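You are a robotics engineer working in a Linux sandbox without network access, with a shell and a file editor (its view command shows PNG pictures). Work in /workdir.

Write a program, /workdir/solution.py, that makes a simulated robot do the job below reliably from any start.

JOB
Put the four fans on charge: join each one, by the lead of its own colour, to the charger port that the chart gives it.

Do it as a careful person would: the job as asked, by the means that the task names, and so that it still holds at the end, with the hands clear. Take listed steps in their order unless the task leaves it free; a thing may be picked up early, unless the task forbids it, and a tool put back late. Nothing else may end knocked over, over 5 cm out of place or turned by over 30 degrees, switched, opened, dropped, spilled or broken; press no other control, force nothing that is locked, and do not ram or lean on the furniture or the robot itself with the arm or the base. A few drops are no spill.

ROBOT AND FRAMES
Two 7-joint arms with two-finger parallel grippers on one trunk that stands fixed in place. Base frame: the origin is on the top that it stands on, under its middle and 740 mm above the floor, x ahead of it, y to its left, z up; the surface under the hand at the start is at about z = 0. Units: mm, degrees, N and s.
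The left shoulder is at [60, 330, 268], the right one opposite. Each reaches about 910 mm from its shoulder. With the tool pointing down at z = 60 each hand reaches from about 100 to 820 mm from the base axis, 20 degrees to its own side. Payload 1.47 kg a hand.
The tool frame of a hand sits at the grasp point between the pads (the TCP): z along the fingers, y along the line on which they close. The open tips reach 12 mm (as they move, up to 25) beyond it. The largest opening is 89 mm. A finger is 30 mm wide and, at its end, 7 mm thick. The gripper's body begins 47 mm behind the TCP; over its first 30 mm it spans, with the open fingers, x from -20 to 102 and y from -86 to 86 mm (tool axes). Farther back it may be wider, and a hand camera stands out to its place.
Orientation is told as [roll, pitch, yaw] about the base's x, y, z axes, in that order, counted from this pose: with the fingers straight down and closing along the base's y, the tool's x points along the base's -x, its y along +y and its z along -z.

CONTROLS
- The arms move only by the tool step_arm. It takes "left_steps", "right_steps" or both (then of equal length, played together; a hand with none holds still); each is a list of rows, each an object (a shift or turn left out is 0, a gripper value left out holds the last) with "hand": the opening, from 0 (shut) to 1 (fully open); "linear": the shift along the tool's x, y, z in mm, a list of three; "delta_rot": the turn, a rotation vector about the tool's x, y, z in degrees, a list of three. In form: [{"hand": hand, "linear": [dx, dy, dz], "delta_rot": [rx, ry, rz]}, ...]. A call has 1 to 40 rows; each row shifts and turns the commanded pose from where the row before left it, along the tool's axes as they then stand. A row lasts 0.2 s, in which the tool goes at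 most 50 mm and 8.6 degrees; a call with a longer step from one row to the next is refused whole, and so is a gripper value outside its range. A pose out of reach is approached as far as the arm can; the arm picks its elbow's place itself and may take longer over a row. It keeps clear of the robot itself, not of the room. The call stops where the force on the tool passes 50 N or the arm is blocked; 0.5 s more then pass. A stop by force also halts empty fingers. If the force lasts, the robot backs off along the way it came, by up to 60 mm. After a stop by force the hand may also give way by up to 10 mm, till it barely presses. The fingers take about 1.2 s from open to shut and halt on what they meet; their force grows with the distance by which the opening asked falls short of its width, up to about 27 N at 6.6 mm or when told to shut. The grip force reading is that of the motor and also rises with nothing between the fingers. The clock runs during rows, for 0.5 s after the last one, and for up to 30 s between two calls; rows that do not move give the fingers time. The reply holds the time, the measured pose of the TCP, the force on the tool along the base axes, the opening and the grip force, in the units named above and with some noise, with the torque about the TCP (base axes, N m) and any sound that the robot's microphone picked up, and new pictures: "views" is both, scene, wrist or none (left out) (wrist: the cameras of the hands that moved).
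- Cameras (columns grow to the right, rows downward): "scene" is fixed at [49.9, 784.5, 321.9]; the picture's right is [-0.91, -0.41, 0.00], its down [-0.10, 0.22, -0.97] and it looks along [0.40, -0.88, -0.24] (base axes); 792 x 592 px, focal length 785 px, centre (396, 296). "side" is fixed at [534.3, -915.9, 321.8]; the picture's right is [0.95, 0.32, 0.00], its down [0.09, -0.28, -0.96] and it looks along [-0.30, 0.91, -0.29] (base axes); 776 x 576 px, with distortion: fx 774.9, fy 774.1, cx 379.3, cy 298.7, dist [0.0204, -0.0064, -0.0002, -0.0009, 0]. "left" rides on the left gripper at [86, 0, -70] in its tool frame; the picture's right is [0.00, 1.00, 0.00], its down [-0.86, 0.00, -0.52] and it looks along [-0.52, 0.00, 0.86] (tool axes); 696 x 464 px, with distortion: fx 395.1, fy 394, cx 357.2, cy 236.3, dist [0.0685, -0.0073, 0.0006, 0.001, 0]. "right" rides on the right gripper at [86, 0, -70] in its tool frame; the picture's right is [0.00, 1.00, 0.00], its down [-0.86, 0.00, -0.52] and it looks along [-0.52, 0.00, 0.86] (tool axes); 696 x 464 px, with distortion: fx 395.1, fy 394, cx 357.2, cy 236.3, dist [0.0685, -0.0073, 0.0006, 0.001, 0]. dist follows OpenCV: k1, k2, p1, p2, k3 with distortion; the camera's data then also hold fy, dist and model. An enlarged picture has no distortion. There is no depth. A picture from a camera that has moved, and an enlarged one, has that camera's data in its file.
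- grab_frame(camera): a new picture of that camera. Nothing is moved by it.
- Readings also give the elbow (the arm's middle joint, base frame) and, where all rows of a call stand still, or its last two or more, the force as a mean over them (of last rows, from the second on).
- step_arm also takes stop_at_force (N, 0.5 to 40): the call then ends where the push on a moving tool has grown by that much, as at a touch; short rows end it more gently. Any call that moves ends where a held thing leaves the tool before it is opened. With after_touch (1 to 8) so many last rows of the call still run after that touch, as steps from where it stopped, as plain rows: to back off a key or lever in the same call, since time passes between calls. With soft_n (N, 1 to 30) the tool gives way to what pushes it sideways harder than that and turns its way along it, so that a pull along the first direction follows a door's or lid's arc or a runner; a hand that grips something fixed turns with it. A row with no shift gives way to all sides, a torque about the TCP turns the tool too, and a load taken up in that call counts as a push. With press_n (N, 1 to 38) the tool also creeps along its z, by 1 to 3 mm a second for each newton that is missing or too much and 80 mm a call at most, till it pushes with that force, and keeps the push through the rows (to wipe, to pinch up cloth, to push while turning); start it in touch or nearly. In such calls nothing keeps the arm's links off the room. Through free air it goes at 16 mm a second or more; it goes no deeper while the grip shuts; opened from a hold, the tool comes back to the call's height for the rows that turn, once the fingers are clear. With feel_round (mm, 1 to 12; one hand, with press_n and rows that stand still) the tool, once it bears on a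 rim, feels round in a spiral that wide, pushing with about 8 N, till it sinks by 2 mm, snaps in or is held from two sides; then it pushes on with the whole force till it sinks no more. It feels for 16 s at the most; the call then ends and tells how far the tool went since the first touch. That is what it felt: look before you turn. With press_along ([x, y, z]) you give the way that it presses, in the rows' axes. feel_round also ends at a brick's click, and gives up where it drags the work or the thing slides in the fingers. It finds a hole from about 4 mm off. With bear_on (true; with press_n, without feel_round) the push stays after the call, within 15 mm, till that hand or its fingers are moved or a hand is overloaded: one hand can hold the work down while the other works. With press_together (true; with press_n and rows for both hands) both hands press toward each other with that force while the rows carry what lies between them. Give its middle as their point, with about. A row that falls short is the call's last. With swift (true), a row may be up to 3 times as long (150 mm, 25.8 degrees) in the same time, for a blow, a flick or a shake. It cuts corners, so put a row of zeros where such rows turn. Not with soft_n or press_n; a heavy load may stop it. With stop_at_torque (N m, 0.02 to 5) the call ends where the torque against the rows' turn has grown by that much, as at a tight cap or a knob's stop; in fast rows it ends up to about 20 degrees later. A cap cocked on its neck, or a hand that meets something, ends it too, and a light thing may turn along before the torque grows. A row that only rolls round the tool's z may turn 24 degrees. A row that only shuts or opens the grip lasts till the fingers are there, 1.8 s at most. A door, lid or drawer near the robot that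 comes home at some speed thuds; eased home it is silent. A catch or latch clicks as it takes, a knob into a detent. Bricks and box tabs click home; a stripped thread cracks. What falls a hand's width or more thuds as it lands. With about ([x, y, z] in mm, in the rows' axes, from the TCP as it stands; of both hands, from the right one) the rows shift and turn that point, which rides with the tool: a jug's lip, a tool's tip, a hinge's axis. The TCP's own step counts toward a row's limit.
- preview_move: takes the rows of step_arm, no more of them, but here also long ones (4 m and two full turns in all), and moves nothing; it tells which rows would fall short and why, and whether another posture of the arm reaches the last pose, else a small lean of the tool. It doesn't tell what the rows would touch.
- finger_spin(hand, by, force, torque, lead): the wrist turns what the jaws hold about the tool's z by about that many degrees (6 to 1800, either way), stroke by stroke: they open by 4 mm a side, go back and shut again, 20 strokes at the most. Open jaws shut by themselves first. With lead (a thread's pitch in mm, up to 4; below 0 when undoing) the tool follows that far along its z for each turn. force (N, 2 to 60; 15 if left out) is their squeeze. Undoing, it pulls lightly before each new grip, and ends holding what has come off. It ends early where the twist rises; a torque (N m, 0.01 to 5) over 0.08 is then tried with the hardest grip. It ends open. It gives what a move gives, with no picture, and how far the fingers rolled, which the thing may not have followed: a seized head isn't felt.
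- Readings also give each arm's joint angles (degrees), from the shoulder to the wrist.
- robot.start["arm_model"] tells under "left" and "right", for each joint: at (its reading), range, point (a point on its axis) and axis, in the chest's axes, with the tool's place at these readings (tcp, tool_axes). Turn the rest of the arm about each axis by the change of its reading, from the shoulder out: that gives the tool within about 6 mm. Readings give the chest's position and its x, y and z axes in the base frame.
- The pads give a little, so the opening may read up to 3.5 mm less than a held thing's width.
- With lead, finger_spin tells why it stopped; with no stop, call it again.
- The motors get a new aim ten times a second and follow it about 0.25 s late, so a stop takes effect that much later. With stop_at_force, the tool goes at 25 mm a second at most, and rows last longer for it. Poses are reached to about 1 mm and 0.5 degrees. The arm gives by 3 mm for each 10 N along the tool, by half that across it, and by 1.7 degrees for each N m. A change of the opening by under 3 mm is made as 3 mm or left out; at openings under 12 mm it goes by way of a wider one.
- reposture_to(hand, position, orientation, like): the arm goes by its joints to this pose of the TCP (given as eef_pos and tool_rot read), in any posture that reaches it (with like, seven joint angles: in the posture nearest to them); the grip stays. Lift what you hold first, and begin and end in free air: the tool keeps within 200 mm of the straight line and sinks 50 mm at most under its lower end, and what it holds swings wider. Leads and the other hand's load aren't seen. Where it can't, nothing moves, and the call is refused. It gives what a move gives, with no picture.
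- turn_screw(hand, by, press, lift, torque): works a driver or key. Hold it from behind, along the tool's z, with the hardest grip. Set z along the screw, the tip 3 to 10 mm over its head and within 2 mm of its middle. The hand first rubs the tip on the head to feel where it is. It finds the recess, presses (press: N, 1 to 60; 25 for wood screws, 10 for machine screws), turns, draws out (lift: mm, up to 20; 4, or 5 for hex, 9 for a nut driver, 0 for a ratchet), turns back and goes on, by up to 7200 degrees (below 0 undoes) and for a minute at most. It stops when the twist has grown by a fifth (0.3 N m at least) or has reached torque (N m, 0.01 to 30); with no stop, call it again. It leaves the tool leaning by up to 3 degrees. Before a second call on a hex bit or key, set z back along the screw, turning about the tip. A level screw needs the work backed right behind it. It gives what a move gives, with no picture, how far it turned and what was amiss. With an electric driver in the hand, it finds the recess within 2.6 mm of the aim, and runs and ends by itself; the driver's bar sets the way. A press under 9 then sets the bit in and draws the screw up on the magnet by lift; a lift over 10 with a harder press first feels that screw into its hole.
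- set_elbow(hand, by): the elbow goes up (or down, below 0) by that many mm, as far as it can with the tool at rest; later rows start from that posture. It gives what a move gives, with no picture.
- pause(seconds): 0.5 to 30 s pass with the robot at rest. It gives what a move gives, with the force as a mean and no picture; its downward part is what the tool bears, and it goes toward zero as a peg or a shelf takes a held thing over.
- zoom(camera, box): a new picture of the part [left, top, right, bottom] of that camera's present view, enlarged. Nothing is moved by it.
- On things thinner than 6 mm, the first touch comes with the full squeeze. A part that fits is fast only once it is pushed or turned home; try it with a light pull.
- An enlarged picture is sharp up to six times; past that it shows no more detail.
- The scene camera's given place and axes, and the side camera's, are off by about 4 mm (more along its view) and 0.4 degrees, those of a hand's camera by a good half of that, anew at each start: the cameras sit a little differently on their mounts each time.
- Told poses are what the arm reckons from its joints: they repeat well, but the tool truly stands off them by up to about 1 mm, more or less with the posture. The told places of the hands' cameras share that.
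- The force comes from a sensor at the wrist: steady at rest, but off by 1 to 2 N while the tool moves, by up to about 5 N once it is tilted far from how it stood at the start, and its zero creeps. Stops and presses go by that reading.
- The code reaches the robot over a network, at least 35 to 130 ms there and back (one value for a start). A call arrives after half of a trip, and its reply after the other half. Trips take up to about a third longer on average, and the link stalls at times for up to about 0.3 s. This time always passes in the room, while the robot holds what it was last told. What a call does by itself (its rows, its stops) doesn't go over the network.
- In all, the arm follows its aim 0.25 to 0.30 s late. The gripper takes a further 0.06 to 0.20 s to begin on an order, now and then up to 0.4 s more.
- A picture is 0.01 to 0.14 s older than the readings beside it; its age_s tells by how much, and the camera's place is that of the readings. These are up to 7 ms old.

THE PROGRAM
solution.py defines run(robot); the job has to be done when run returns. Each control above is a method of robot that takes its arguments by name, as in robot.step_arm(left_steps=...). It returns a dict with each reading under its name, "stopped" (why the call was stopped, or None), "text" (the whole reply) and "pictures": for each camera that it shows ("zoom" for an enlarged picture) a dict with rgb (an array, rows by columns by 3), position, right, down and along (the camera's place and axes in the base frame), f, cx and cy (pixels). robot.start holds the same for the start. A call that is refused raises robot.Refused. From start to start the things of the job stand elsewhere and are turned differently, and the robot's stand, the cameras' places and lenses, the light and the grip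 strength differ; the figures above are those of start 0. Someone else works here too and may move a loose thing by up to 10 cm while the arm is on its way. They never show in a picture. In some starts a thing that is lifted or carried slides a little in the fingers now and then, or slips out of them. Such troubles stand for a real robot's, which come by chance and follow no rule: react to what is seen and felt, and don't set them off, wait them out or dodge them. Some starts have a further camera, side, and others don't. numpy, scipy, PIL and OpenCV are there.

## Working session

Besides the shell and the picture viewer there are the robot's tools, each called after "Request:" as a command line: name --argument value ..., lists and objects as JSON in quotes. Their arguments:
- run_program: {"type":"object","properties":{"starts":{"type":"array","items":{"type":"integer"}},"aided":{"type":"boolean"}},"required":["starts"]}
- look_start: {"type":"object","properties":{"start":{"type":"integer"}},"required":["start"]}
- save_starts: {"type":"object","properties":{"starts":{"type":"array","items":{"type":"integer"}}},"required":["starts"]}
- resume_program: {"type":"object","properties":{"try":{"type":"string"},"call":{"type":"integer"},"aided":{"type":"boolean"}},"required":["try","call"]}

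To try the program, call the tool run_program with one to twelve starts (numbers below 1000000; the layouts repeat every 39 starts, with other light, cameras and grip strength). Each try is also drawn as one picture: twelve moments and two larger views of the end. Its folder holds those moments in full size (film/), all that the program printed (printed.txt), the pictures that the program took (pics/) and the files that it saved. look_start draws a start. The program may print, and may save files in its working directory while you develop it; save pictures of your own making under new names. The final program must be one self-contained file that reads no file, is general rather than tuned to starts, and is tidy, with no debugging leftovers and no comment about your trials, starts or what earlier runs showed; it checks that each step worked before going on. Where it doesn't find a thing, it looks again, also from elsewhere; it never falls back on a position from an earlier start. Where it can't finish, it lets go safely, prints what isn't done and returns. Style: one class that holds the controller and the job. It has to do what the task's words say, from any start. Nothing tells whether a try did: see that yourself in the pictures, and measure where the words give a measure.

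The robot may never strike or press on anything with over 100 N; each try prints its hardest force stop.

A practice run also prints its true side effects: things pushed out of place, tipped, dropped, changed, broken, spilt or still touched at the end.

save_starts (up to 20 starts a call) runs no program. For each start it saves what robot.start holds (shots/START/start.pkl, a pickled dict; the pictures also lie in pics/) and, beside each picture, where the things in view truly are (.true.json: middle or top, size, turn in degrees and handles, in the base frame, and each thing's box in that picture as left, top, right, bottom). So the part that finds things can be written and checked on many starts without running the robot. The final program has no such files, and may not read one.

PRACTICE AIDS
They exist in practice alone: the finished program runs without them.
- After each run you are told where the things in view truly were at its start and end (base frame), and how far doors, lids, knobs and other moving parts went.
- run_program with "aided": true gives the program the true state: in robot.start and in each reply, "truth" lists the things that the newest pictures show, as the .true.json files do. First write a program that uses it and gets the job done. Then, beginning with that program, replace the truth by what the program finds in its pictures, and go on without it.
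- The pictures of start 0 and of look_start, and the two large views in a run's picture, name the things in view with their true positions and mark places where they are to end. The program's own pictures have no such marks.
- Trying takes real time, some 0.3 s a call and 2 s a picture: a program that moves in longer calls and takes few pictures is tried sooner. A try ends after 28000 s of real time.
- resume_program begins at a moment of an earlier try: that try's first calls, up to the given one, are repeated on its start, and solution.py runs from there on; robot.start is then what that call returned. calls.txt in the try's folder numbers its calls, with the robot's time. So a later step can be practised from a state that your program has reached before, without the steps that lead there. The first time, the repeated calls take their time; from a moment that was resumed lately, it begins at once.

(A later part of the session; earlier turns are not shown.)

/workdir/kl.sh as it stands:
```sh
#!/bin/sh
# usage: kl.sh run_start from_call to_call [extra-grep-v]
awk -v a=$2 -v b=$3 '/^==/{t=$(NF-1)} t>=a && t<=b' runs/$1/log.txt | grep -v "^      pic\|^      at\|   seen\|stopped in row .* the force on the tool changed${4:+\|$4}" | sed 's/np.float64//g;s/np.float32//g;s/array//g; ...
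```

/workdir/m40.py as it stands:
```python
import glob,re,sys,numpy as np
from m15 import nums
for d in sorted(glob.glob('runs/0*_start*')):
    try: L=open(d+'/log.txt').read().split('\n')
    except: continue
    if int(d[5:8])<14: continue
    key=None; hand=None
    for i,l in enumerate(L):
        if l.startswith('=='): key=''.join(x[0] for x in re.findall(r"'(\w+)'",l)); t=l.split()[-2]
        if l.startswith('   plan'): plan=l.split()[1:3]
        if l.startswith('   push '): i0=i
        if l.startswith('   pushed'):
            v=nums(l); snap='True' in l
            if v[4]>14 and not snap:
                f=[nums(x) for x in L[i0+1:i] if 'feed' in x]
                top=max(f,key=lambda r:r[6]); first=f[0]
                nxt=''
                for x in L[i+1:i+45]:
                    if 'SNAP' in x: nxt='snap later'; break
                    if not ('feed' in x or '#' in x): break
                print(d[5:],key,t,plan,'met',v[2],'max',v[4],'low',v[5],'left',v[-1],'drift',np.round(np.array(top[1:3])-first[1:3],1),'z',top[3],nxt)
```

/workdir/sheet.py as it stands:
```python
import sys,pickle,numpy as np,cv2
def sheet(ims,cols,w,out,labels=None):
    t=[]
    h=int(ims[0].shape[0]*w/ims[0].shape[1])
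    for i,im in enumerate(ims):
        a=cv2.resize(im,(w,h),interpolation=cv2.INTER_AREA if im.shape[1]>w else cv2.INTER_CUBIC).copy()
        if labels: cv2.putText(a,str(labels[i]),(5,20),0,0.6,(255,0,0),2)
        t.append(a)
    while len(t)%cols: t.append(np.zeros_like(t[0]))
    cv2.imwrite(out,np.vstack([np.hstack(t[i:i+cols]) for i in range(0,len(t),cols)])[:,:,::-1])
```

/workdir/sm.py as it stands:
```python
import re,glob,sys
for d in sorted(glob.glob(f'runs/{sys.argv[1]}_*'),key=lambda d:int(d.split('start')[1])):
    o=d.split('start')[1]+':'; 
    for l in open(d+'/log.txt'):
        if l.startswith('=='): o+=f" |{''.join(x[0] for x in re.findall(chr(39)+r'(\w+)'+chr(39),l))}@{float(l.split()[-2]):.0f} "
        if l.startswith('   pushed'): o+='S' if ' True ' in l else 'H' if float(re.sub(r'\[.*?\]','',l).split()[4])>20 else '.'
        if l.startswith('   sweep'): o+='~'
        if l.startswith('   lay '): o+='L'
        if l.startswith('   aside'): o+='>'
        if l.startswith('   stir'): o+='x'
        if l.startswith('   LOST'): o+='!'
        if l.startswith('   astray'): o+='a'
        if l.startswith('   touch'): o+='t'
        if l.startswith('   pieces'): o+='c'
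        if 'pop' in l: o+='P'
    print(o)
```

Request:
run_program --starts '[48,54,55,56,39,40,47,50,64,65,66,67]' --aided true

```text
start 48: the program ran to its end; ended at 997 s after 746 calls; force stops 0; side effects: none; picture: runs/027_start48/film.png
truly, at the start (base frame, mm): pink charging lead middle [271.0, 501.0, 2.0]; large pink plug middle [147.0, 456.0, 5.0], turned -59.0 degrees; small pink plug middle [172.0, 415.0, 5.0], turned -59.0 degrees; teal charging lead middle [387.0, 385.0, 2.0]; large teal plug middle [270.0, 436.0, 5.0], turned -113.0 degrees; small teal plug middle [253.0, 392.0, 5.0], turned -113.0 degrees; yellow charging lead middle [357.0, -168.0, 2.0]; large yellow plug middle [238.0, -111.0, 5.0], turned -105.0 degrees; small yellow plug middle [226.0, -157.0, 5.0], turned -105.0 degrees; blue charging lead middle [400.0, -315.0, 2.0]; large blue plug middle [268.0, -309.0, 5.0], turned -82.0 degrees; small blue plug middle [275.0, -356.0, 5.0], turned -82.0 degrees; blue hand fan middle [442.0, -59.0, 31.0], turned -90.0 degrees; pink hand fan middle [442.0, 259.0, 31.0], turned -90.0 degrees; yellow hand fan middle [442.0, 47.0, 31.0], turned -90.0 degrees; teal hand fan middle [442.0, 153.0, 31.0], turned -90.0 degrees
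truly, at the end (base frame, mm): pink charging lead middle [384.0, 144.0, 63.0]; large pink plug middle [272.0, 154.0, 45.0], turned 90.0 degrees; small pink plug middle [431.0, 259.0, 58.0], turned 90.0 degrees; teal charging lead middle [338.0, 136.0, 62.0]; large teal plug middle [271.0, 190.0, 45.0], turned 90.0 degrees; small teal plug middle [430.0, 153.0, 58.0], turned 90.0 degrees; yellow charging lead middle [372.0, 30.0, 61.0]; large yellow plug middle [272.0, 10.0, 46.0], turned -90.0 degrees; small yellow plug middle [431.0, 47.0, 58.0], turned -90.0 degrees; blue charging lead middle [297.0, 17.0, 63.0]; large blue plug middle [272.0, 82.0, 45.0], turned 90.0 degrees; small blue plug middle [432.0, -58.0, 59.0], turned 90.0 degrees; pink hand fan middle [440.0, 259.0, 31.0], turned -90.0 degrees
All four fans are on charge.
[]

start 54: the program ran to its end; ended at 845 s after 653 calls; force stops 0; side effects: none; picture: runs/027_start54/film.png
truly, at the start (base frame, mm): pink charging lead middle [470.0, 355.0, 2.0]; large pink plug middle [360.0, 428.0, 5.0], turned -113.0 degrees; small pink plug middle [342.0, 383.0, 5.0], turned -113.0 degrees; teal charging lead middle [512.0, 264.0, 2.0]; large teal plug middle [395.0, 321.0, 5.0], turned -111.0 degrees; small teal plug middle [379.0, 276.0, 5.0], turned -111.0 degrees; yellow charging lead middle [339.0, -249.0, 2.0]; large yellow plug middle [230.0, -173.0, 5.0], turned -114.0 degrees; small yellow plug middle [212.0, -218.0, 5.0], turned -114.0 degrees; blue charging lead middle [359.0, -377.0, 2.0]; large blue plug middle [228.0, -356.0, 5.0], turned -88.0 degrees; small blue plug middle [230.0, -404.0, 5.0], turned -88.0 degrees; blue hand fan middle [442.0, -159.0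, 31.0], turned -90.0 degrees; yellow hand fan middle [442.0, -53.0, 31.0], turned -90.0 degrees; pink hand fan middle [442.0, 159.0, 31.0], turned -90.0 degrees; teal hand fan middle [442.0, 53.0, 31.0], turned -90.0 degrees
truly, at the end (base frame, mm): pink charging lead middle [338.0, 141.0, 59.0]; large pink plug middle [273.0, 55.0, 46.0], turned -90.0 degrees; small pink plug middle [430.0, 159.0, 58.0], turned 90.0 degrees; teal charging lead middle [383.0, 85.0, 73.0]; large teal plug middle [272.0, 90.0, 45.0], turned -90.0 degrees; small teal plug middle [430.0, 53.0, 58.0], turned 90.0 degrees; yellow charging lead middle [369.0, -63.0, 56.0]; large yellow plug middle [272.0, -90.0, 45.0], turned -90.0 degrees; small yellow plug middle [432.0, -54.0, 59.0], turned -90.0 degrees; blue charging lead middle [296.0, -79.0, 60.0]; large blue plug middle [271.0, -18.0, 45.0], turned 89.0 degrees; small blue plug middle [430.0, -159.0, 58.0], turned 89.0 degrees
All four fans are on charge.
[]

start 55: the program ran to its end; ended at 1427 s after 936 calls; force stops 0; side effects: none; picture: runs/027_start55/film.png
truly, at the start (base frame, mm): pink charging lead middle [327.0, 310.0, 2.0]; large pink plug middle [224.0, 393.0, 5.0], turned -118.0 degrees; small pink plug middle [202.0, 350.0, 5.0], turned -118.0 degrees; teal charging lead middle [275.0, 216.0, 2.0]; large teal plug middle [171.0, 282.0, 5.0], turned -128.0 degrees; small teal plug middle [143.0, 244.0, 5.0], turned -128.0 degrees; yellow charging lead middle [92.0, -207.0, 2.0]; large yellow plug middle [-38.0, -182.0, 5.0], turned -55.0 degrees; small yellow plug middle [-9.0, -221.0, 5.0], turned -55.0 degrees; blue charging lead middle [347.0, -484.0, 2.0]; large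 blue plug middle [236.0, -410.0, 5.0], turned -113.0 degrees; small blue plug middle [219.0, -455.0, 5.0], turned -113.0 degrees; port chart middle [515.0, -28.0, 133.0], turned -91.0 degrees; teal hand fan middle [292.0, 3.0, 31.0], turned -90.0 degrees; pink hand fan middle [292.0, 109.0, 31.0], turned -90.0 degrees; yellow hand fan middle [292.0, -103.0, 31.0], turned -90.0 degrees
truly, at the end (base frame, mm): pink charging lead middle [180.0, 76.0, 56.0]; large pink plug middle [123.0, 5.0, 46.0], turned 90.0 degrees; small pink plug middle [280.0, 108.0, 58.0], turned 91.0 degrees; teal charging lead middle [235.0, 50.0, 67.0]; large teal plug middle [123.0, 40.0, 46.0], turned 89.0 degrees; small teal plug middle [280.0, 3.0, 58.0], turned 90.0 degrees; yellow charging lead middle [159.0, -102.0, 56.0]; large yellow plug middle [122.0, -140.0, 46.0], turned -90.0 degrees; small yellow plug middle [280.0, -100.0, 59.0], turned 91.0 degrees; blue charging lead middle [214.0, -154.0, 55.0]; large blue plug middle [121.0, -67.0, 45.0], turned -90.0 degrees; small blue plug middle [281.0, -208.0, 58.0], turned 88.0 degrees; blue hand fan middle [291.0, -209.0, 31.0], turned -90.0 degrees
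All four fans are on charge.
[('yl', ['no hand can take it where it lies', 'no hand can take it where it lies', 'no hand can take it where it lies', 'it slipped out of the fingers', 'no hand can take it where it lies'])]

start 56: the program ran to its end; ended at 1128 s after 815 calls; force stops 0; side effects: none; picture: runs/027_start56/film.png
truly, at the start (base frame, mm): pink charging lead middle [248.0, 257.0, 2.0]; large pink plug middle [145.0, 250.0, 5.0], turned -115.0 degrees; small pink plug middle [126.0, 206.0, 5.0], turned -115.0 degrees; teal charging lead middle [382.0, 196.0, 2.0]; large teal plug middle [267.0, 231.0, 5.0], turned -116.0 degrees; small teal plug middle [247.0, 187.0, 5.0], turned -116.0 degrees; yellow charging lead middle [314.0, -319.0, 2.0]; large yellow plug middle [178.0, -311.0, 5.0], turned -73.0 degrees; small yellow plug middle [193.0, -356.0, 5.0], turned -73.0 degrees; blue charging lead middle [465.0, -391.0, 2.0]; large blue plug middle [333.0, -390.0, 5.0], turned -80.0 degrees; small blue plug middle [343.0, -437.0, 5.0], turned -80.0 degrees; blue hand fan middle [442.0, -209.0, 31.0], turned -90.0 degrees; yellow hand fan middle [442.0, -103.0, 31.0], turned -90.0 degrees; pink hand fan middle [442.0, 109.0, 31.0], turned -90.0 degrees; teal hand fan middle [442.0, 3.0, 31.0], turned -90.0 degrees
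truly, at the end (base frame, mm): pink charging lead middle [331.0, 111.0, 54.0]; large pink plug middle [272.0, 4.0, 46.0], turned -91.0 degrees; small pink plug middle [432.0, 110.0, 58.0], turned -90.0 degrees; teal charging lead middle [331.0, -23.0, 60.0]; large teal plug middle [272.0, 40.0, 45.0], turned 91.0 degrees; small teal plug middle [432.0, 3.0, 58.0], turned 90.0 degrees; yellow charging lead middle [358.0, -112.0, 47.0]; large yellow plug middle [273.0, -140.0, 45.0], turned -90.0 degrees; small yellow plug middle [431.0, -103.0, 58.0], turned -90.0 degrees; blue charging lead middle [367.0, -152.0, 69.0]; large blue plug middle [271.0, -69.0, 46.0], turned -91.0 degrees; small blue plug middle [431.0, -209.0, 58.0], turned 89.0 degrees
All four fans are on charge.
[('ts', ['a lead kept lying on its socket'])]

start 39: the program ran to its end; ended at 1218 s after 831 calls; force stops 0; side effects: none; picture: runs/027_start39/film.png
truly, at the start (base frame, mm): pink charging lead middle [272.0, 248.0, 2.0]; large pink plug middle [161.0, 266.0, 5.0], turned -117.0 degrees; small pink plug middle [140.0, 223.0, 5.0], turned -117.0 degrees; teal charging lead middle [300.0, 158.0, 2.0]; large teal plug middle [219.0, 134.0, 5.0], turned -124.0 degrees; small teal plug middle [193.0, 94.0, 5.0], turned -124.0 degrees; yellow charging lead middle [344.0, -215.0, 18.0]; large yellow plug middle [217.0, -244.0, 5.0], turned -64.0 degrees; small yellow plug middle [239.0, -287.0, 5.0], turned -64.0 degrees; blue charging lead middle [473.0, -387.0, 2.0]; large blue plug middle [342.0, -408.0, 5.0], turned -71.0 degrees; small blue plug middle [359.0, -453.0, 5.0], turned -71.0 degrees; pink hand fan middle [442.0, 109.0, 31.0], turned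 -90.0 degrees; blue hand fan middle [442.0, -209.0, 31.0], turned -90.0 degrees; teal hand fan middle [442.0, 3.0, 31.0], turned -90.0 degrees; yellow hand fan middle [442.0, -103.0, 31.0], turned -90.0 degrees
truly, at the end (base frame, mm): pink charging lead middle [338.0, 116.0, 52.0]; large pink plug middle [271.0, 4.0, 45.0], turned -91.0 degrees; small pink plug middle [431.0, 109.0, 58.0], turned -90.0 degrees; teal charging lead middle [327.0, 30.0, 51.0]; large teal plug middle [272.0, 40.0, 45.0], turned 90.0 degrees; small teal plug middle [432.0, 3.0, 58.0], turned -89.0 degrees; yellow charging lead middle [294.0, -154.0, 59.0]; large yellow plug middle [272.0, -140.0, 46.0], turned 90.0 degrees; small yellow plug middle [430.0, -103.0, 58.0], turned 90.0 degrees; blue charging lead middle [369.0, -132.0, 80.0]; large blue plug middle [272.0, -67.0, 45.0], turned -91.0 degrees; small blue plug middle [430.0, -208.0, 58.0], turned 89.0 degrees
All four fans are on charge.
[('yl', ['no hand can take it where it lies']), ('ys', ['a lead kept lying on its socket'])]

start 40: the program ran to its end; ended at 982 s after 709 calls; force stops 0; side effects: none; picture: runs/027_start40/film.png
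truly, at the start (base frame, mm): pink charging lead middle [457.0, 465.0, 2.0]; large pink plug middle [326.0, 483.0, 5.0], turned -87.0 degrees; small pink plug middle [329.0, 435.0, 5.0], turned -87.0 degrees; teal charging lead middle [298.0, 284.0, 2.0]; large teal plug middle [173.0, 249.0, 5.0], turned -71.0 degrees; small teal plug middle [190.0, 205.0, 5.0], turned -71.0 degrees; yellow charging lead middle [301.0, -274.0, 2.0]; large yellow plug middle [184.0, -212.0, 5.0], turned -108.0 degrees; small yellow plug middle [171.0, -258.0, 5.0], turned -108.0 degrees; blue charging lead middle [302.0, -363.0, 2.0]; large blue plug middle [170.0, -346.0, 5.0], turned -87.0 degrees; small blue plug middle [174.0, -394.0, 5.0], turned -87.0 degrees; blue hand fan middle [442.0, -109.0, 31.0], turned -90.0 degrees; yellow hand fan middle [442.0, -3.0, 31.0], turned -90.0 degrees; pink hand fan middle [442.0, 209.0, 31.0], turned -90.0 degrees; teal hand fan middle [442.0, 103.0, 31.0], turned -90.0 degrees
truly, at the end (base frame, mm): pink charging lead middle [351.0, 117.0, 56.0]; large pink plug middle [272.0, 104.0, 45.0], turned 90.0 degrees; small pink plug middle [430.0, 208.0, 58.0], turned 90.0 degrees; teal charging lead middle [355.0, 149.0, 58.0]; large teal plug middle [272.0, 140.0, 46.0], turned 90.0 degrees; small teal plug middle [432.0, 103.0, 58.0], turned -89.0 degrees; yellow charging lead middle [369.0, -8.0, 60.0]; large yellow plug middle [272.0, -41.0, 45.0], turned -90.0 degrees; small yellow plug middle [432.0, -4.0, 58.0], turned -90.0 degrees; blue charging lead middle [361.0, -26.0, 62.0]; large blue plug middle [272.0, 32.0, 45.0], turned 89.0 degrees; small blue plug middle [431.0, -110.0, 58.0], turned -91.0 degrees
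All four fans are on charge.
[('bs', ['it slipped out of the fingers'])]

start 47: the program ran to its end; ended at 946 s after 697 calls; force stops 0; side effects: none; picture: runs/027_start47/film.png
truly, at the start (base frame, mm): pink charging lead middle [291.0, 273.0, 2.0]; large pink plug middle [187.0, 355.0, 5.0], turned -118.0 degrees; small pink plug middle [166.0, 312.0, 5.0], turned -118.0 degrees; teal charging lead middle [378.0, 128.0, 19.0]; large teal plug middle [268.0, 193.0, 5.0], turned -106.0 degrees; small teal plug middle [256.0, 146.0, 5.0], turned -106.0 degrees; yellow charging lead middle [282.0, -258.0, 2.0]; large yellow plug middle [162.0, -209.0, 5.0], turned -63.0 degrees; small yellow plug middle [185.0, -251.0, 5.0], turned -63.0 degrees; blue charging lead middle [454.0, -374.0, 2.0]; large blue plug middle [326.0, -409.0, 5.0], turned -64.0 degrees; small blue plug middle [348.0, -452.0, 5.0], turned -64.0 degrees; pink hand fan middle [442.0, 109.0, 31.0], turned -90.0 degrees; teal hand fan middle [442.0, 3.0, 31.0], turned -90.0 degrees; blue hand fan middle [442.0, -209.0, 31.0], turned -90.0 degrees; yellow hand fan middle [442.0, -103.0, 31.0], turned -90.0 degrees
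truly, at the end (base frame, mm): pink charging lead middle [353.0, 113.0, 52.0]; large pink plug middle [272.0, 4.0, 45.0], turned -91.0 degrees; small pink plug middle [432.0, 110.0, 58.0], turned -90.0 degrees; teal charging lead middle [391.0, 35.0, 50.0]; large teal plug middle [273.0, 40.0, 45.0], turned 90.0 degrees; small teal plug middle [431.0, 4.0, 58.0], turned -88.0 degrees; yellow charging lead middle [342.0, -57.0, 60.0]; large yellow plug middle [272.0, -141.0, 45.0], turned 90.0 degrees; small yellow plug middle [431.0, -104.0, 58.0], turned 90.0 degrees; blue charging lead middle [368.0, -134.0, 80.0]; large blue plug middle [272.0, -68.0, 45.0], turned -91.0 degrees; small blue plug middle [430.0, -209.0, 58.0], turned 89.0 degrees
All four fans are on charge.
[]

start 50: the program ran to its end; ended at 1036 s after 798 calls; force stops 0; side effects: none; picture: runs/027_start50/film.png
truly, at the start (base frame, mm): pink charging lead middle [258.0, 247.0, 2.0]; large pink plug middle [141.0, 272.0, 5.0], turned -111.0 degrees; small pink plug middle [124.0, 227.0, 5.0], turned -111.0 degrees; teal charging lead middle [341.0, 186.0, 2.0]; large teal plug middle [230.0, 169.0, 5.0], turned -100.0 degrees; small teal plug middle [223.0, 122.0, 5.0], turned -100.0 degrees; yellow charging lead middle [310.0, -282.0, 2.0]; large yellow plug middle [200.0, -201.0, 5.0], turned -103.0 degrees; small yellow plug middle [191.0, -248.0, 5.0], turned -103.0 degrees; blue charging lead middle [325.0, -515.0, 2.0]; large blue plug middle [227.0, -426.0, 5.0], turned -122.0 degrees; small blue plug middle [203.0, -467.0, 5.0], turned -122.0 degrees; blue hand fan middle [442.0, -209.0, 31.0], turned -90.0 degrees; pink hand fan middle [442.0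, 109.0, 31.0], turned -90.0 degrees; teal hand fan middle [442.0, 3.0, 31.0], turned -90.0 degrees; yellow hand fan middle [442.0, -103.0, 31.0], turned -90.0 degrees
truly, at the end (base frame, mm): pink charging lead middle [343.0, 118.0, 51.0]; large pink plug middle [273.0, 5.0, 46.0], turned -90.0 degrees; small pink plug middle [432.0, 110.0, 58.0], turned -89.0 degrees; teal charging lead middle [354.0, 52.0, 47.0]; large teal plug middle [271.0, 40.0, 45.0], turned 90.0 degrees; small teal plug middle [433.0, 4.0, 58.0], turned -90.0 degrees; yellow charging lead middle [344.0, -95.0, 63.0]; large yellow plug middle [272.0, -140.0, 46.0], turned 90.0 degrees; small yellow plug middle [431.0, -103.0, 58.0], turned -91.0 degrees; blue charging lead middle [298.0, -129.0, 61.0]; large blue plug middle [271.0, -68.0, 45.0], turned 89.0 degrees; small blue plug middle [431.0, -209.0, 58.0], turned 90.0 degrees
All four fans are on charge.
[('yl', ['no hand can take it where it lies'])]

start 64: the program ran to its end; ended at 879 s after 662 calls; force stops 0; side effects: none; picture: runs/027_start64/film.png
truly, at the start (base frame, mm): pink charging lead middle [282.0, 291.0, 2.0]; large pink plug middle [184.0, 295.0, 5.0], turned -124.0 degrees; small pink plug middle [159.0, 255.0, 5.0], turned -124.0 degrees; teal charging lead middle [347.0, 266.0, 2.0]; large teal plug middle [223.0, 220.0, 5.0], turned -59.0 degrees; small teal plug middle [248.0, 179.0, 5.0], turned -59.0 degrees; yellow charging lead middle [375.0, -250.0, 2.0]; large yellow plug middle [239.0, -259.0, 5.0], turned -56.0 degrees; small yellow plug middle [267.0, -298.0, 5.0], turned -56.0 degrees; blue charging lead middle [475.0, -361.0, 2.0]; large blue plug middle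 [349.0, -401.0, 5.0], turned -62.0 degrees; small blue plug middle [373.0, -443.0, 5.0], turned -62.0 degrees; pink hand fan middle [442.0, 159.0, 31.0], turned -90.0 degrees; teal hand fan middle [442.0, 53.0, 31.0], turned -90.0 degrees; blue hand fan middle [442.0, -159.0, 31.0], turned -90.0 degrees; yellow hand fan middle [442.0, -53.0, 31.0], turned -90.0 degrees
truly, at the end (base frame, mm): pink charging lead middle [336.0, 161.0, 57.0]; large pink plug middle [272.0, 54.0, 45.0], turned -91.0 degrees; small pink plug middle [431.0, 159.0, 58.0], turned -90.0 degrees; teal charging lead middle [388.0, 139.0, 60.0]; large teal plug middle [272.0, 90.0, 45.0], turned -90.0 degrees; small teal plug middle [431.0, 54.0, 58.0], turned -90.0 degrees; yellow charging lead middle [342.0, 7.0, 55.0]; large yellow plug middle [272.0, -89.0, 46.0], turned -90.0 degrees; small yellow plug middle [431.0, -53.0, 58.0], turned 91.0 degrees; blue charging lead middle [292.0, -89.0, 67.0]; large blue plug middle [272.0, -18.0, 45.0], turned 90.0 degrees; small blue plug middle [430.0, -159.0, 58.0], turned 90.0 degrees
All four fans are on charge.
[]

start 65: the program ran to its end; ended at 1266 s after 917 calls; force stops 0; side effects: none; picture: runs/027_start65/film.png
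truly, at the start (base frame, mm): pink charging lead middle [372.0, 448.0, 2.0]; large pink plug middle [244.0, 484.0, 5.0], turned -95.0 degrees; small pink plug middle [241.0, 436.0, 5.0], turned -95.0 degrees; teal charging lead middle [345.0, 323.0, 2.0]; large teal plug middle [219.0, 345.0, 5.0], turned -98.0 degrees; small teal plug middle [213.0, 297.0, 5.0], turned -98.0 degrees; yellow charging lead middle [444.0, -223.0, 2.0]; large yellow plug middle [311.0, -217.0, 5.0], turned -82.0 degrees; small yellow plug middle [319.0, -264.0, 5.0], turned -82.0 degrees; blue charging lead middle [301.0, -299.0, 2.0]; large blue plug middle [209.0, -203.0, 5.0], turned -125.0 degrees; small blue plug middle [183.0, -244.0, 5.0], turned -125.0 degrees; blue hand fan middle [442.0, -109.0, 31.0], turned -90.0 degrees; yellow hand fan middle [442.0, -3.0, 31.0], turned -90.0 degrees; pink hand fan middle [442.0, 209.0, 31.0], turned -90.0 degrees; teal hand fan middle [442.0, 103.0, 31.0], turned -90.0 degrees
truly, at the end (base frame, mm): pink charging lead middle [380.0, 94.0, 62.0]; large pink plug middle [273.0, 104.0, 45.0], turned 90.0 degrees; small pink plug middle [430.0, 208.0, 58.0], turned 92.0 degrees; teal charging lead middle [378.0, 172.0, 63.0]; large teal plug middle [271.0, 139.0, 45.0], turned 90.0 degrees; small teal plug middle [431.0, 104.0, 58.0], turned -89.0 degrees; yellow charging lead middle [349.0, -25.0, 60.0]; large yellow plug middle [271.0, -40.0, 46.0], turned 90.0 degrees; small yellow plug middle [432.0, -3.0, 58.0], turned 90.0 degrees; blue charging lead middle [395.0, -43.0, 63.0]; large blue plug middle [271.0, 32.0, 45.0], turned -90.0 degrees; small blue plug middle [431.0, -111.0, 59.0], turned -89.0 degrees
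All four fans are on charge.
[('bs', ['it did not find its way in'])]

start 66: the program ran to its end; ended at 909 s after 671 calls; force stops 0; side effects: none; picture: runs/027_start66/film.png
truly, at the start (base frame, mm): pink charging lead middle [385.0, 526.0, 2.0]; large pink plug middle [264.0, 472.0, 5.0], turned -56.0 degrees; small pink plug middle [292.0, 434.0, 5.0], turned -56.0 degrees; teal charging lead middle [465.0, 434.0, 2.0]; large teal plug middle [346.0, 376.0, 5.0], turned -53.0 degrees; small teal plug middle [376.0, 338.0, 5.0], turned -53.0 degrees; yellow charging lead middle [295.0, -275.0, 2.0]; large yellow plug middle [183.0, -244.0, 5.0], turned -119.0 degrees; small yellow plug middle [161.0, -287.0, 5.0], turned -119.0 degrees; blue charging lead middle [511.0, -310.0, 2.0]; large blue plug middle [378.0, -299.0, 5.0], turned -84.0 degrees; small blue plug middle [385.0, -347.0, 5.0], turned -84.0 degrees; blue hand fan middle [442.0, -109.0, 31.0], turned -90.0 degrees; yellow hand fan middle [442.0, -3.0, 31.0], turned -90.0 degrees; teal hand fan middle [442.0, 103.0, 31.0], turned -90.0 degrees; port chart middle [671.0, 50.0, 133.0], turned -90.0 degrees
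truly, at the end (base frame, mm): pink charging lead middle [351.0, 102.0, 64.0]; large pink plug middle [272.0, 103.0, 45.0], turned 90.0 degrees; small pink plug middle [430.0, 209.0, 58.0], turned 89.0 degrees; teal charging lead middle [386.0, 165.0, 69.0]; large teal plug middle [272.0, 140.0, 45.0], turned 90.0 degrees; small teal plug middle [433.0, 103.0, 58.0], turned -88.0 degrees; yellow charging lead middle [348.0, 2.0, 49.0]; large yellow plug middle [272.0, -40.0, 45.0], turned 90.0 degrees; small yellow plug middle [433.0, -3.0, 59.0], turned -91.0 degrees; blue charging lead middle [372.0, -36.0, 82.0]; large blue plug middle [273.0, 33.0, 45.0], turned -91.0 degrees; small blue plug middle [430.0, -109.0, 58.0], turned 90.0 degrees
All four fans are on charge.
[]

start 67: the program ran to its end; ended at 833 s after 636 calls; force stops 0; side effects: none; picture: runs/027_start67/film.png
truly, at the start (base frame, mm): pink charging lead middle [381.0, 513.0, 2.0]; large pink plug middle [265.0, 449.0, 5.0], turned -51.0 degrees; small pink plug middle [296.0, 413.0, 5.0], turned -51.0 degrees; teal charging lead middle [498.0, 334.0, 2.0]; large teal plug middle [375.0, 376.0, 5.0], turned -105.0 degrees; small teal plug middle [364.0, 330.0, 5.0], turned -105.0 degrees; yellow charging lead middle [248.0, -181.0, 2.0]; large yellow plug middle [113.0, -181.0, 5.0], turned -52.0 degrees; small yellow plug middle [143.0, -218.0, 5.0], turned -52.0 degrees; blue charging lead middle [340.0, -311.0, 2.0]; large blue plug middle [212.0, -277.0, 5.0], turned -94.0 degrees; small blue plug middle [209.0, -325.0, 5.0], turned -94.0 degrees; blue hand fan middle [442.0, -109.0, 31.0], turned -90.0 degrees; yellow hand fan middle [442.0, -3.0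, 31.0], turned -90.0 degrees; pink hand fan middle [442.0, 209.0, 31.0], turned -90.0 degrees; teal hand fan middle [442.0, 103.0, 31.0], turned -90.0 degrees
truly, at the end (base frame, mm): pink charging lead middle [352.0, 106.0, 67.0]; large pink plug middle [272.0, 104.0, 46.0], turned 90.0 degrees; small pink plug middle [431.0, 209.0, 58.0], turned 89.0 degrees; teal charging lead middle [391.0, 149.0, 71.0]; large teal plug middle [272.0, 139.0, 45.0], turned 90.0 degrees; small teal plug middle [432.0, 104.0, 58.0], turned 90.0 degrees; yellow charging lead middle [370.0, -5.0, 56.0]; large yellow plug middle [272.0, -40.0, 45.0], turned -90.0 degrees; small yellow plug middle [431.0, -4.0, 58.0], turned -90.0 degrees; blue charging lead middle [365.0, -31.0, 62.0]; large blue plug middle [272.0, 32.0, 45.0], turned 89.0 degrees; small blue plug middle [431.0, -109.0, 58.0], turned -90.0 degrees
All four fans are on charge.
[]
```

```bash
cd /workdir && python sm.py 027; python m40.py 027 2>&1 | tail -20; grep -l "Stopped\|Not done" runs/027_*/printed.txt
```

```text
39: |ts@39 tS |tl@154 tS |ys@252 t>>>>L |ys@503 tS |yl@610 tL |yl@669 tS |bs@760 tS |bl@872 tS |ps@961 tS |pl@1078 tS
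40: |ps@29 tS |pl@149 t.S |ts@253 tS |tl@356 tS |ys@448 t..S |yl@591 tS |bs@680 t! |bs@733 tS |bl@834 tS
47: |ys@40 tS |yl@153 tS |ts@243 t.S |tl@369 tS |ps@460 t..S |pl@605 tS |bs@689 tS |bl@812 tS
48: |ps@28 tS |pl@133 tS |ts@233 tS |tl@340 tS |ys@425 tS |yl@557 tS |bs@714 tH |bl@864 tS
50: |ys@36 t..S |yl@165 tL |yl@218 tS |ts@305 t....S |tl@464 tS |ps@572 tS |pl@672 t..S |bs@770 t..S |bl@907 tS
54: |ys@42 tS |yl@138 tS |ts@227 tS |tl@330 tS |ps@424 tS |pl@523 tS |bs@611 tS |bl@719 tS
55: |ps@50 tS |pl@163 tS |ts@261 tS |tl@379 tS |ys@458 aat..S |yl@651 taL |yl@755 tL |yl@823 tL |yl@877 tct! |bs@976 tS |bl@1082 tS |yl@1185 tctL |yl@1281 tS
56: |ys@34 tS |yl@132 tS |ts@220 t>>>>L |ts@454 t.S |tl@573 tS |ps@658 tS |pl@770 t.S |bs@872 tS |bl@984 tS
64: |ys@43 t.S |yl@180 tS |ts@266 tS |tl@364 tS |ps@454 tS |pl@554 tS |bs@638 tS |bl@750 tS
65: |ps@28 tS |pl@136 t.S |ts@237 tS |tl@344 t..S |ys@462 t>.S |yl@625 tS |bs@706 t...........L |bs@968 t>>S |bl@1138 tS
66: |ps@30 tS |pl@133 tS |ts@216 tS |tl@320 tS |ys@414 t>S |yl@553 tS |bs@642 tS |bl@758 tS
67: |ps@28 tS |pl@137 tS |ys@220 tS |yl@321 tS |ts@412 tS |tl@521 tS |bs@603 tS |bl@703 tS
017_start6 yl 1402.2 ['right', '27.0'] met -2.53 max 22.6 low -6.43 left 0.1 drift [1.9 0.1] z 2.57 
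018_start18 pl 430.2 ['right', '45.0'] met -2.03 max 22.6 low -4.73 left -0.4 drift [-1.1  0.8] z 4.27 
018_start18 pl 430.2 ['right', '45.0'] met -1.07 max 21.1 low -4.21 left -0.3 drift [-0.9  0.4] z 4.79 
020_start13 ts 40.9 ['left', '27.0'] met 0.97 max 22.9 low -7.11 left 0.0 drift [ 2.7 -0.9] z -0.61 
020_start13 ts 40.9 ['left', '27.0'] met 0.68 max 21.2 low -3.34 left -0.5 drift [ 1.6 -1.6] z 3.16 
020_start13 ts 40.9 ['left', '27.0'] met -0.67 max 28.8 low -5.28 left -0.1 drift [ 1.4 -1.4] z 1.22 
020_start13 ts 40.9 ['left', '27.0'] met 1.0 max 28.9 low -3.04 left -0.1 drift [ 1.3 -1.6] z 3.46 
020_start18 ys 415.7 ['right', '32.0'] met 0.45 max 23.6 low -4.75 left -1.2 drift [ 1.8 -0.4] z 1.75 snap later
020_start18 bs 638.0 ['right', '32.0'] met -0.38 max 24.6 low -5.63 left -1.8 drift [1.4 0. ] z 0.87 snap later
020_start3 ys 378.0 ['right', '32.0'] met -0.33 max 21.5 low -3.78 left -0.1 drift [ 0.9 -0.2] z 2.72 
020_start3 ys 378.0 ['right', '32.0'] met 0.47 max 22.6 low -2.19 left 0.2 drift [0.6 0.5] z 4.31 
020_start3 ys 378.0 ['right', '32.0'] met -0.06 max 23.1 low -3.94 left -0.3 drift [ 0.4 -0.4] z 2.56 
022_start42 ts 247.8 ['left', '27.0'] met 0.21 max 23.6 low -4.69 left 0.1 drift [ 3.4 -0.8] z 1.81 
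022_start42 ts 247.8 ['left', '27.0'] met -3.11 max 22.0 low -8.72 left -0.2 drift [ 4.3 -0.9] z -2.22 
022_start51 bs 733.0 ['right', '32.0'] met -0.38 max 23.4 low -5.33 left -0.1 drift [ 2.8 -0.3] z 1.17 
022_start51 bs 733.0 ['right', '32.0'] met 0.5 max 24.2 low -3.28 left -0.1 drift [ 0.8 -0.4] z 3.22 
022_start51 bs 733.0 ['right', '32.0'] met 0.24 max 24.6 low -3.65 left -0.1 drift [0.9 0.2] z 2.85 
022_start51 bs 733.0 ['right', '32.0'] met 0.35 max 23.0 low -3.58 left -0.1 drift [1.1 0.1] z 2.92 
022_start54 bs 641.7 ['right', '32.0'] met 0.15 max 21.4 low -5.29 left -1.3 drift [ 3.1 -0.5] z 1.21 
027_start48 bs 713.5 ['right', '32.0'] met -0.66 max 23.2 low -5.76 left -1.6 drift [0.3 0. ] z 0.74 snap later
```

View /workdir/runs/027_start55/film.png

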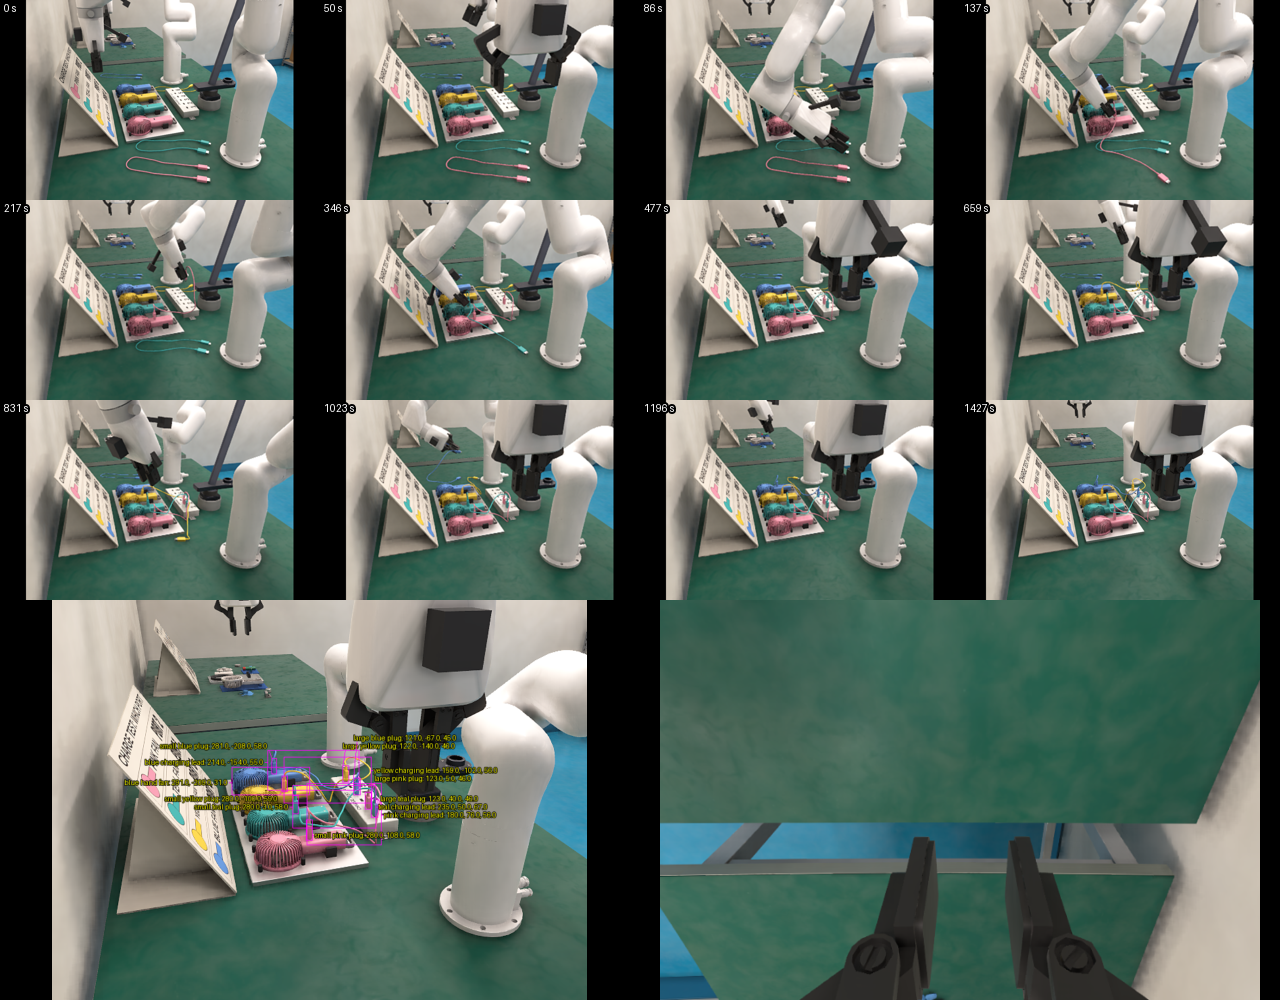

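```bash
cd /workdir && ./kl.sh 027_start65 700 970 "feed" | head -90
```

```text
== ('blue', 'small') 501 706.0 52.66
 plan right 27.0 1.18 [ 81. -47. -99. 154. -10. 79. -132.] [104. -40. -60. 147. -69. 57. -92.]
 lying True 1.0 [ 169.02 -234.44 4.55]
 stereo [ 1. -0.84] 0.48 (0, 5.0)
 close small True [ 169.13 -234.48 4.5 ] 145.35 0.0 1.0
 touch [ 0.27 0.41 -0.51] [ 1. 0.3 -0.6]
 shut [0.07 0.51 0.49] [ 0.8 0.3 -1.4] 12.8
 tight [-0.52 0.03 -0.02] 0.64 (([-16.29, -0.2 , -2.11]), 96)
 slot (([ 430.79, -110.01, 42.2 ]), (-0.3), (0.92), (1.0)) False
 slot (([ 431.29, -109.76, 42.2 ]), (-0.1), (0.92), (1.0)) False
 socket [ 430.37 -109.89 42.8 ] False
 tight [ 0.01 -0.08 -0.01] 0.56 (([-15.45, -0.51, -1.83]), 7)
 own set() False
 push [0. 0.2] [-0.3 0.22 12.25]
 pushed [0. 0.2] False -0.65 0.11 9.3 -0.85 [-0.5 -0.18 9.15] 0.0
 push [0. 1.4] [-0.8 -0.08 9.45]
 pushed [0. 1.4] False -0.94 0.18 8.5 -1.15 [-1.1 -1.28 8.25] 0.1
 push [ 0. -1.] [ 0.7 -0.08 8.45]
 pushed [ 0. -1.] False -1.1 0.24 9.1 -1.45 [ 0.3 -0.08 9.05] -0.1
 push [0. 2.6] [-2.3 -0.08 9.15]
 pushed [0. 2.6] False -1.36 0.15 8.2 -1.55 [-3.2 -0.28 7.95] 0.1
 push [ 0. -2.2] [2.2 0.32 8.75]
 pushed [ 0. -2.2] False -1.39 0.25 7.2 -1.65 [ 2.2 -0.38 8.15] 0.1
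 push [1.1 0.8] [ 0.2 -0.88 8.75]
 pushed [1.1 0.8] False -1.3 0.48 7.6 -1.85 [-0.8 -1.48 8.75] -0.4
 push [-1.1 -0.4] [0.4 1.72 8.95]
 pushed [-1.1 -0.4] False -1.36 0.18 7.1 -1.55 [0.2 1.32 8.05] -0.2
 push [ 1.1 -0.4] [ 0.2 -1.08 9.15]
 pushed [ 1.1 -0.4] False -1.72 0.24 8.9 -2.05 [-0.1 -2.38 9.35] -0.3
 push [-1.1 0.8] [-0.7 1.02 9.45]
 pushed [-1.1 0.8] False -1.89 0.75 7.6 -2.75 [-1.2 1.32 7.95] 0.3
 push [0. 3.8] [-3.7 -0.18 9.15]
 pushed [0. 3.8] False -2.42 0.55 9.4 -3.15 [-3.5 -0.58 7.95] 0.1
 push [ 0. -3.4] [ 2.8 -0.08 8.05]
 pushed [ 0. -3.4] False -2.75 0.39 9.3 -3.65 [ 3. -1.08 9.25] 0.1
SETBACK ('blue', 'small') it did not find its way in
 spots [1.32]
 lay [ 176. -270. 4.5] 180.0 [ 207.95 -269.56 95.9 ]
 laid [ 0.85 -0.54 -0.2 ] [ 0.3 0.9 -0.3]
== ('blue', 'small') 696 968.3 69.79
 plan right 27.0 1.25 [ 106. -41. -106. 142. -13. 90. -143.] [104. -40. -60. 147. -69. 57. -92.]
 lying True 1.0 [ 178.81 -267.42 4.55]
 stereo [-0.25 -0.6 ] 0.79 (0, 5.0)
 close small True [ 178.67 -267.38 4.5 ] 170.76 -0.0 1.0
 touch [-0.43 0.01 -1.01] [0.7 0.3 0. ]
 shut [-0.43 0.21 0.39] [ 0.8 0.7 -0.7] 12.8
 tight [-0.01 -0.02 -0. ] 0.72 (([-16.46, -0.51, 0.48]), 90)
 slot (([ 430.77, -109.7 , 42.2 ]), (0.0), (0.86), (1.0)) False
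 slot (([ 430.89, -109.06, 42.2 ]), (0.2), (0.88), (1.0)) False
 socket [ 430.55 -109.38 42.46] False
 tight [-0.02 0.02 -0. ] 0.58 (([-16.09, -0.69, 0.38]), 1)
 own set() True
 aside [-49.29 -49.71 -0. ]
 own set() True
 aside [-49.71 49.29 -0. ]
 own set() False
 push [0. 0.2] [-0.29 -0.31 13.32]
 # 802 step_arm ['heard: snap'] None
 pushed [0. 0.2] True -0.68 2.08 10.7 -6.48 [-0.19 -0.81 -0.08] -0.1
 depth 0.19 {'left': (-0.20444283777369288), 'right': (0.19598788178620188)}
```

```bash
cd /workdir && ./kl.sh 027_start48 710 720 | head -70; cat pk.py
```

```text
== ('blue', 'small') 519 713.5 69.13
 plan right 32.0 1.33 [ 53. 29. -54. 128. 8. 92. 157.] [ 50. 31. -29. 86. 24. 98. 15.]
 lying True 1.0 [ 259.57 -358.45 4.56]
 stereo [ 1.16 -3.93] -0.38 (0, 5.0)
 close small True [ 259.51 -358.32 4.5 ] -172.27 0.0 0.98
 touch [-0.27 -0.17 -0.67] [-1.5 -0.6 -0.3]
 shut [-0.37 -0.17 1.63] [-1.5 -0.7 -0.3] 12.9
 tight [0.02 0.04 0. ] 0.72 (([-16.61, -0.65, 0.77]), 90)
 slot (([433.57, -58.22, 42.2 ]), (0.5), (0.93), (1.0)) False
 slot (([433.16, -58.8 , 42.2 ]), (0.4), (0.93), (1.0)) False
 socket [433.88 -58.51 42.61] False
 tight [ 0.03 -0.04 -0. ] 0.52 (([-15.9 , 0.46, -0.67]), 0)
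 own set() False
 push [0. 0.3] [ 0.17 0.25 12.44]
 feed 2.0 [-0.43 -0.25 10.34] [-0.1 0.1 -0.1] 
 feed 2.0 [-0.13 -0.05 8.24] [-0.2 0.4 -0.1] 
 feed 1.0 [-0.23 -0.15 7.04] [0. 0.1 0.6] 
 feed 1.0 [-0.13 -0.15 7.14] [ 0. -0.2 0.5] 
 feed 1.0 [-0.03 -0.05 5.84] [-0.5 -0.2 2. ] 
 feed 1.0 [ 0.07 -0.05 5.44] [-0.6 -0.3 2.9] 
 feed 1.0 [-0.13 0.25 4.94] [-1. 0.2 3.7] 
 feed 1.0 [-0.03 0.25 4.84] [-1.3 -0.3 5.3] 
 feed 1.0 [0.07 0.35 4.44] [-1.7 -0.5 7. ] 
 feed 1.0 [-0.23 0.15 4.44] [-0.7 -0.2 8.8] 
 feed 1.0 [-0.13 0.05 4.14] [-1.1 -0.3 10.7] 
 feed 1.0 [-0.13 0.05 4.14] [-1.1 -0.5 10.6] 
 feed 1.0 [-0.23 -0.15 3.14] [ 0.2 -0.1 11. ] 
 feed 1.0 [-0.23 -0.05 3.04] [ 0.3 -1.3 12.6] 
 feed 1.0 [ 0.47 -0.05 2.24] [-0.3 -2. 13.9] 
 feed 1.0 [ 0.37 -0.15 2.14] [ 1.1 -1.2 14.1] 
 feed 1.0 [ 0.37 -0.15 1.84] [ 0.8 -1.3 15.5] 
 feed 1.0 [ 0.07 -0.15 0.94] [-0.4 -2.8 17.4] 
 feed 1.0 [-0.03 -0.25 0.84] [ 0.7 -1.4 18.4] 
 feed 1.0 [-0.13 -0.25 0.74] [ 0.2 -3.2 20.8] 
 feed 1.0 [-0.13 -0.25 0.74] [-1. -2.4 23.2] 
 feed -4.0 [-0.23 -0.25 0.84] [ 2.3 -0.5 14.1] 
 feed -4.0 [-1.73 -0.35 0.74] [2.3 0.2 6. ] 
 feed -2.0 [-2.03 -0.45 0.84] [2.5 1.3 2. ] 
 feed -2.0 [-2.03 -0.55 0.94] [ 2.7 1.2 -1.7] 
 feed -2.0 [-1.83 -0.65 3.44] [ 1.7 0.3 -2.3] 
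 feed -2.0 [-1.83 0.05 5.34] [ 0.9 0.4 -1.5] 
 feed -2.0 [-1.33 -0.05 7.44] [ 0.6 0.2 -1.4] 
 feed -2.0 [-1.43 -0.15 9.64] [ 0.2 -0.2 -1.6] 
 pushed [0. 0.3] False -0.66 1.4 23.2 -5.76 [-1.43 -0.15 9.64] -1.6
 feed 1.0 [-0.53 0.25 8.74] [ 0.6 0.1 -1.2] 
 feed 1.0 [-0.63 0.35 7.94] [ 0.5 0. -1. ] 
 feed 1.0 [ 0.87 -0.25 6.34] [-0.2 -0.1 -0.9] 
 feed 1.0 [-0.63 0.25 5.74] [ 0.6 -0.5 -1.4] 
 feed 1.0 [-0.53 0.35 4.54] [ 0.1 -0.1 -1.3] 
 feed 1.0 [0.27 0.45 3.94] [ 0. 0.2 -1.1] 
 feed 1.0 [-0.93 0.05 2.54] [-0.2 0.2 -1.1] 
 feed 1.0 [ 0.57 -0.15 1.74] [-0.1 0.2 -1.2] 
 feed 1.0 [-0.63 0.25 1.04] [0.3 0.2 0.4] 
 feed 1.0 [-0.03 0.25 0.94] [-0.7 -0.6 2.4] 
 feed 1.0 [0.07 0.25 0.84] [-1.3 -0.9 4.8] 
 feed -1.44 [-0.13 0.15 0.94] [1.1 0.6 2.6] 
 feed -1.0 [-0.33 0.05 1.04] [-0.3 -0.2 -0.3] 
 feed 1.0 [-0.33 -0.15 4.04] [-1. -0.4 2.8] 
 feed 1.0 [-0.23 -0.15 4.14] [-1.7 -0.8 5.5] 
 feed 1.0 [-0.13 -0.05 4.04] [-1.8 -2.1 7.4] 
 feed 1.0 [-0.13 0.05 4.04] [-1.7 -2.2 7.4] 
 # 626 step_arm ['heard: snap'] None
 feed 1.0 [-0.13 0.45 3.34] [-0.7 -2. 8.2] SNAP
 feed -2.46 [-0.23 0.35 3.34] [-0.1 0.1 4.7] 
 feed -1.41 [-1.03 -0.35 3.64] [0.5 0. 0.5] 
 depth -1.04 {'left': (-1.271420413614591), 'right': (-0.5010914447611313)}
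# pk.py RUN_startS KEY(e.g. ps) COLS W [first] [count]: pictures taken during attempts at that plug, with the log line after each
import sys,re,glob,cv2
from sheet import sheet
d='runs/'+sys.argv[1]; want=sys.argv[2]; first=int(sys.argv[5]) if len(sys.argv)>5 else 0; count=int(sys.argv[6]) if len(sys.argv)>6 else 12
fs=[f for f in sorted(glob.glob(d+'/pics/*.png'),key=lambda f:int(f.split('/')[-1].split('_')[0])) if not f.split('/')[-1].startswith('000')]
L=open(d+'/log.txt').read().split('\n'); k=0; key=''; out=[]
for i,l in enumerate(L):
    if l.startswith('=='): key=''.join(x[0] for x in re.findall(r"'(\w+)'",l))
    if l.startswith('      pic'):
        if key==want and k<len(fs): out.append((fs[k],(L[i+1].split() or [''])[0]))
        k+=1
print(len(out)); out=out[first:first+count]
sheet([cv2.imread(f)[:,:,::-1] for f,_ in out],int(sys.argv[3]),int(sys.argv[4]),'v/o.png',[f"{first+j} {f.split('/')[-1][:3]} {t}" for j,(f,t) in enumerate(out)])
```

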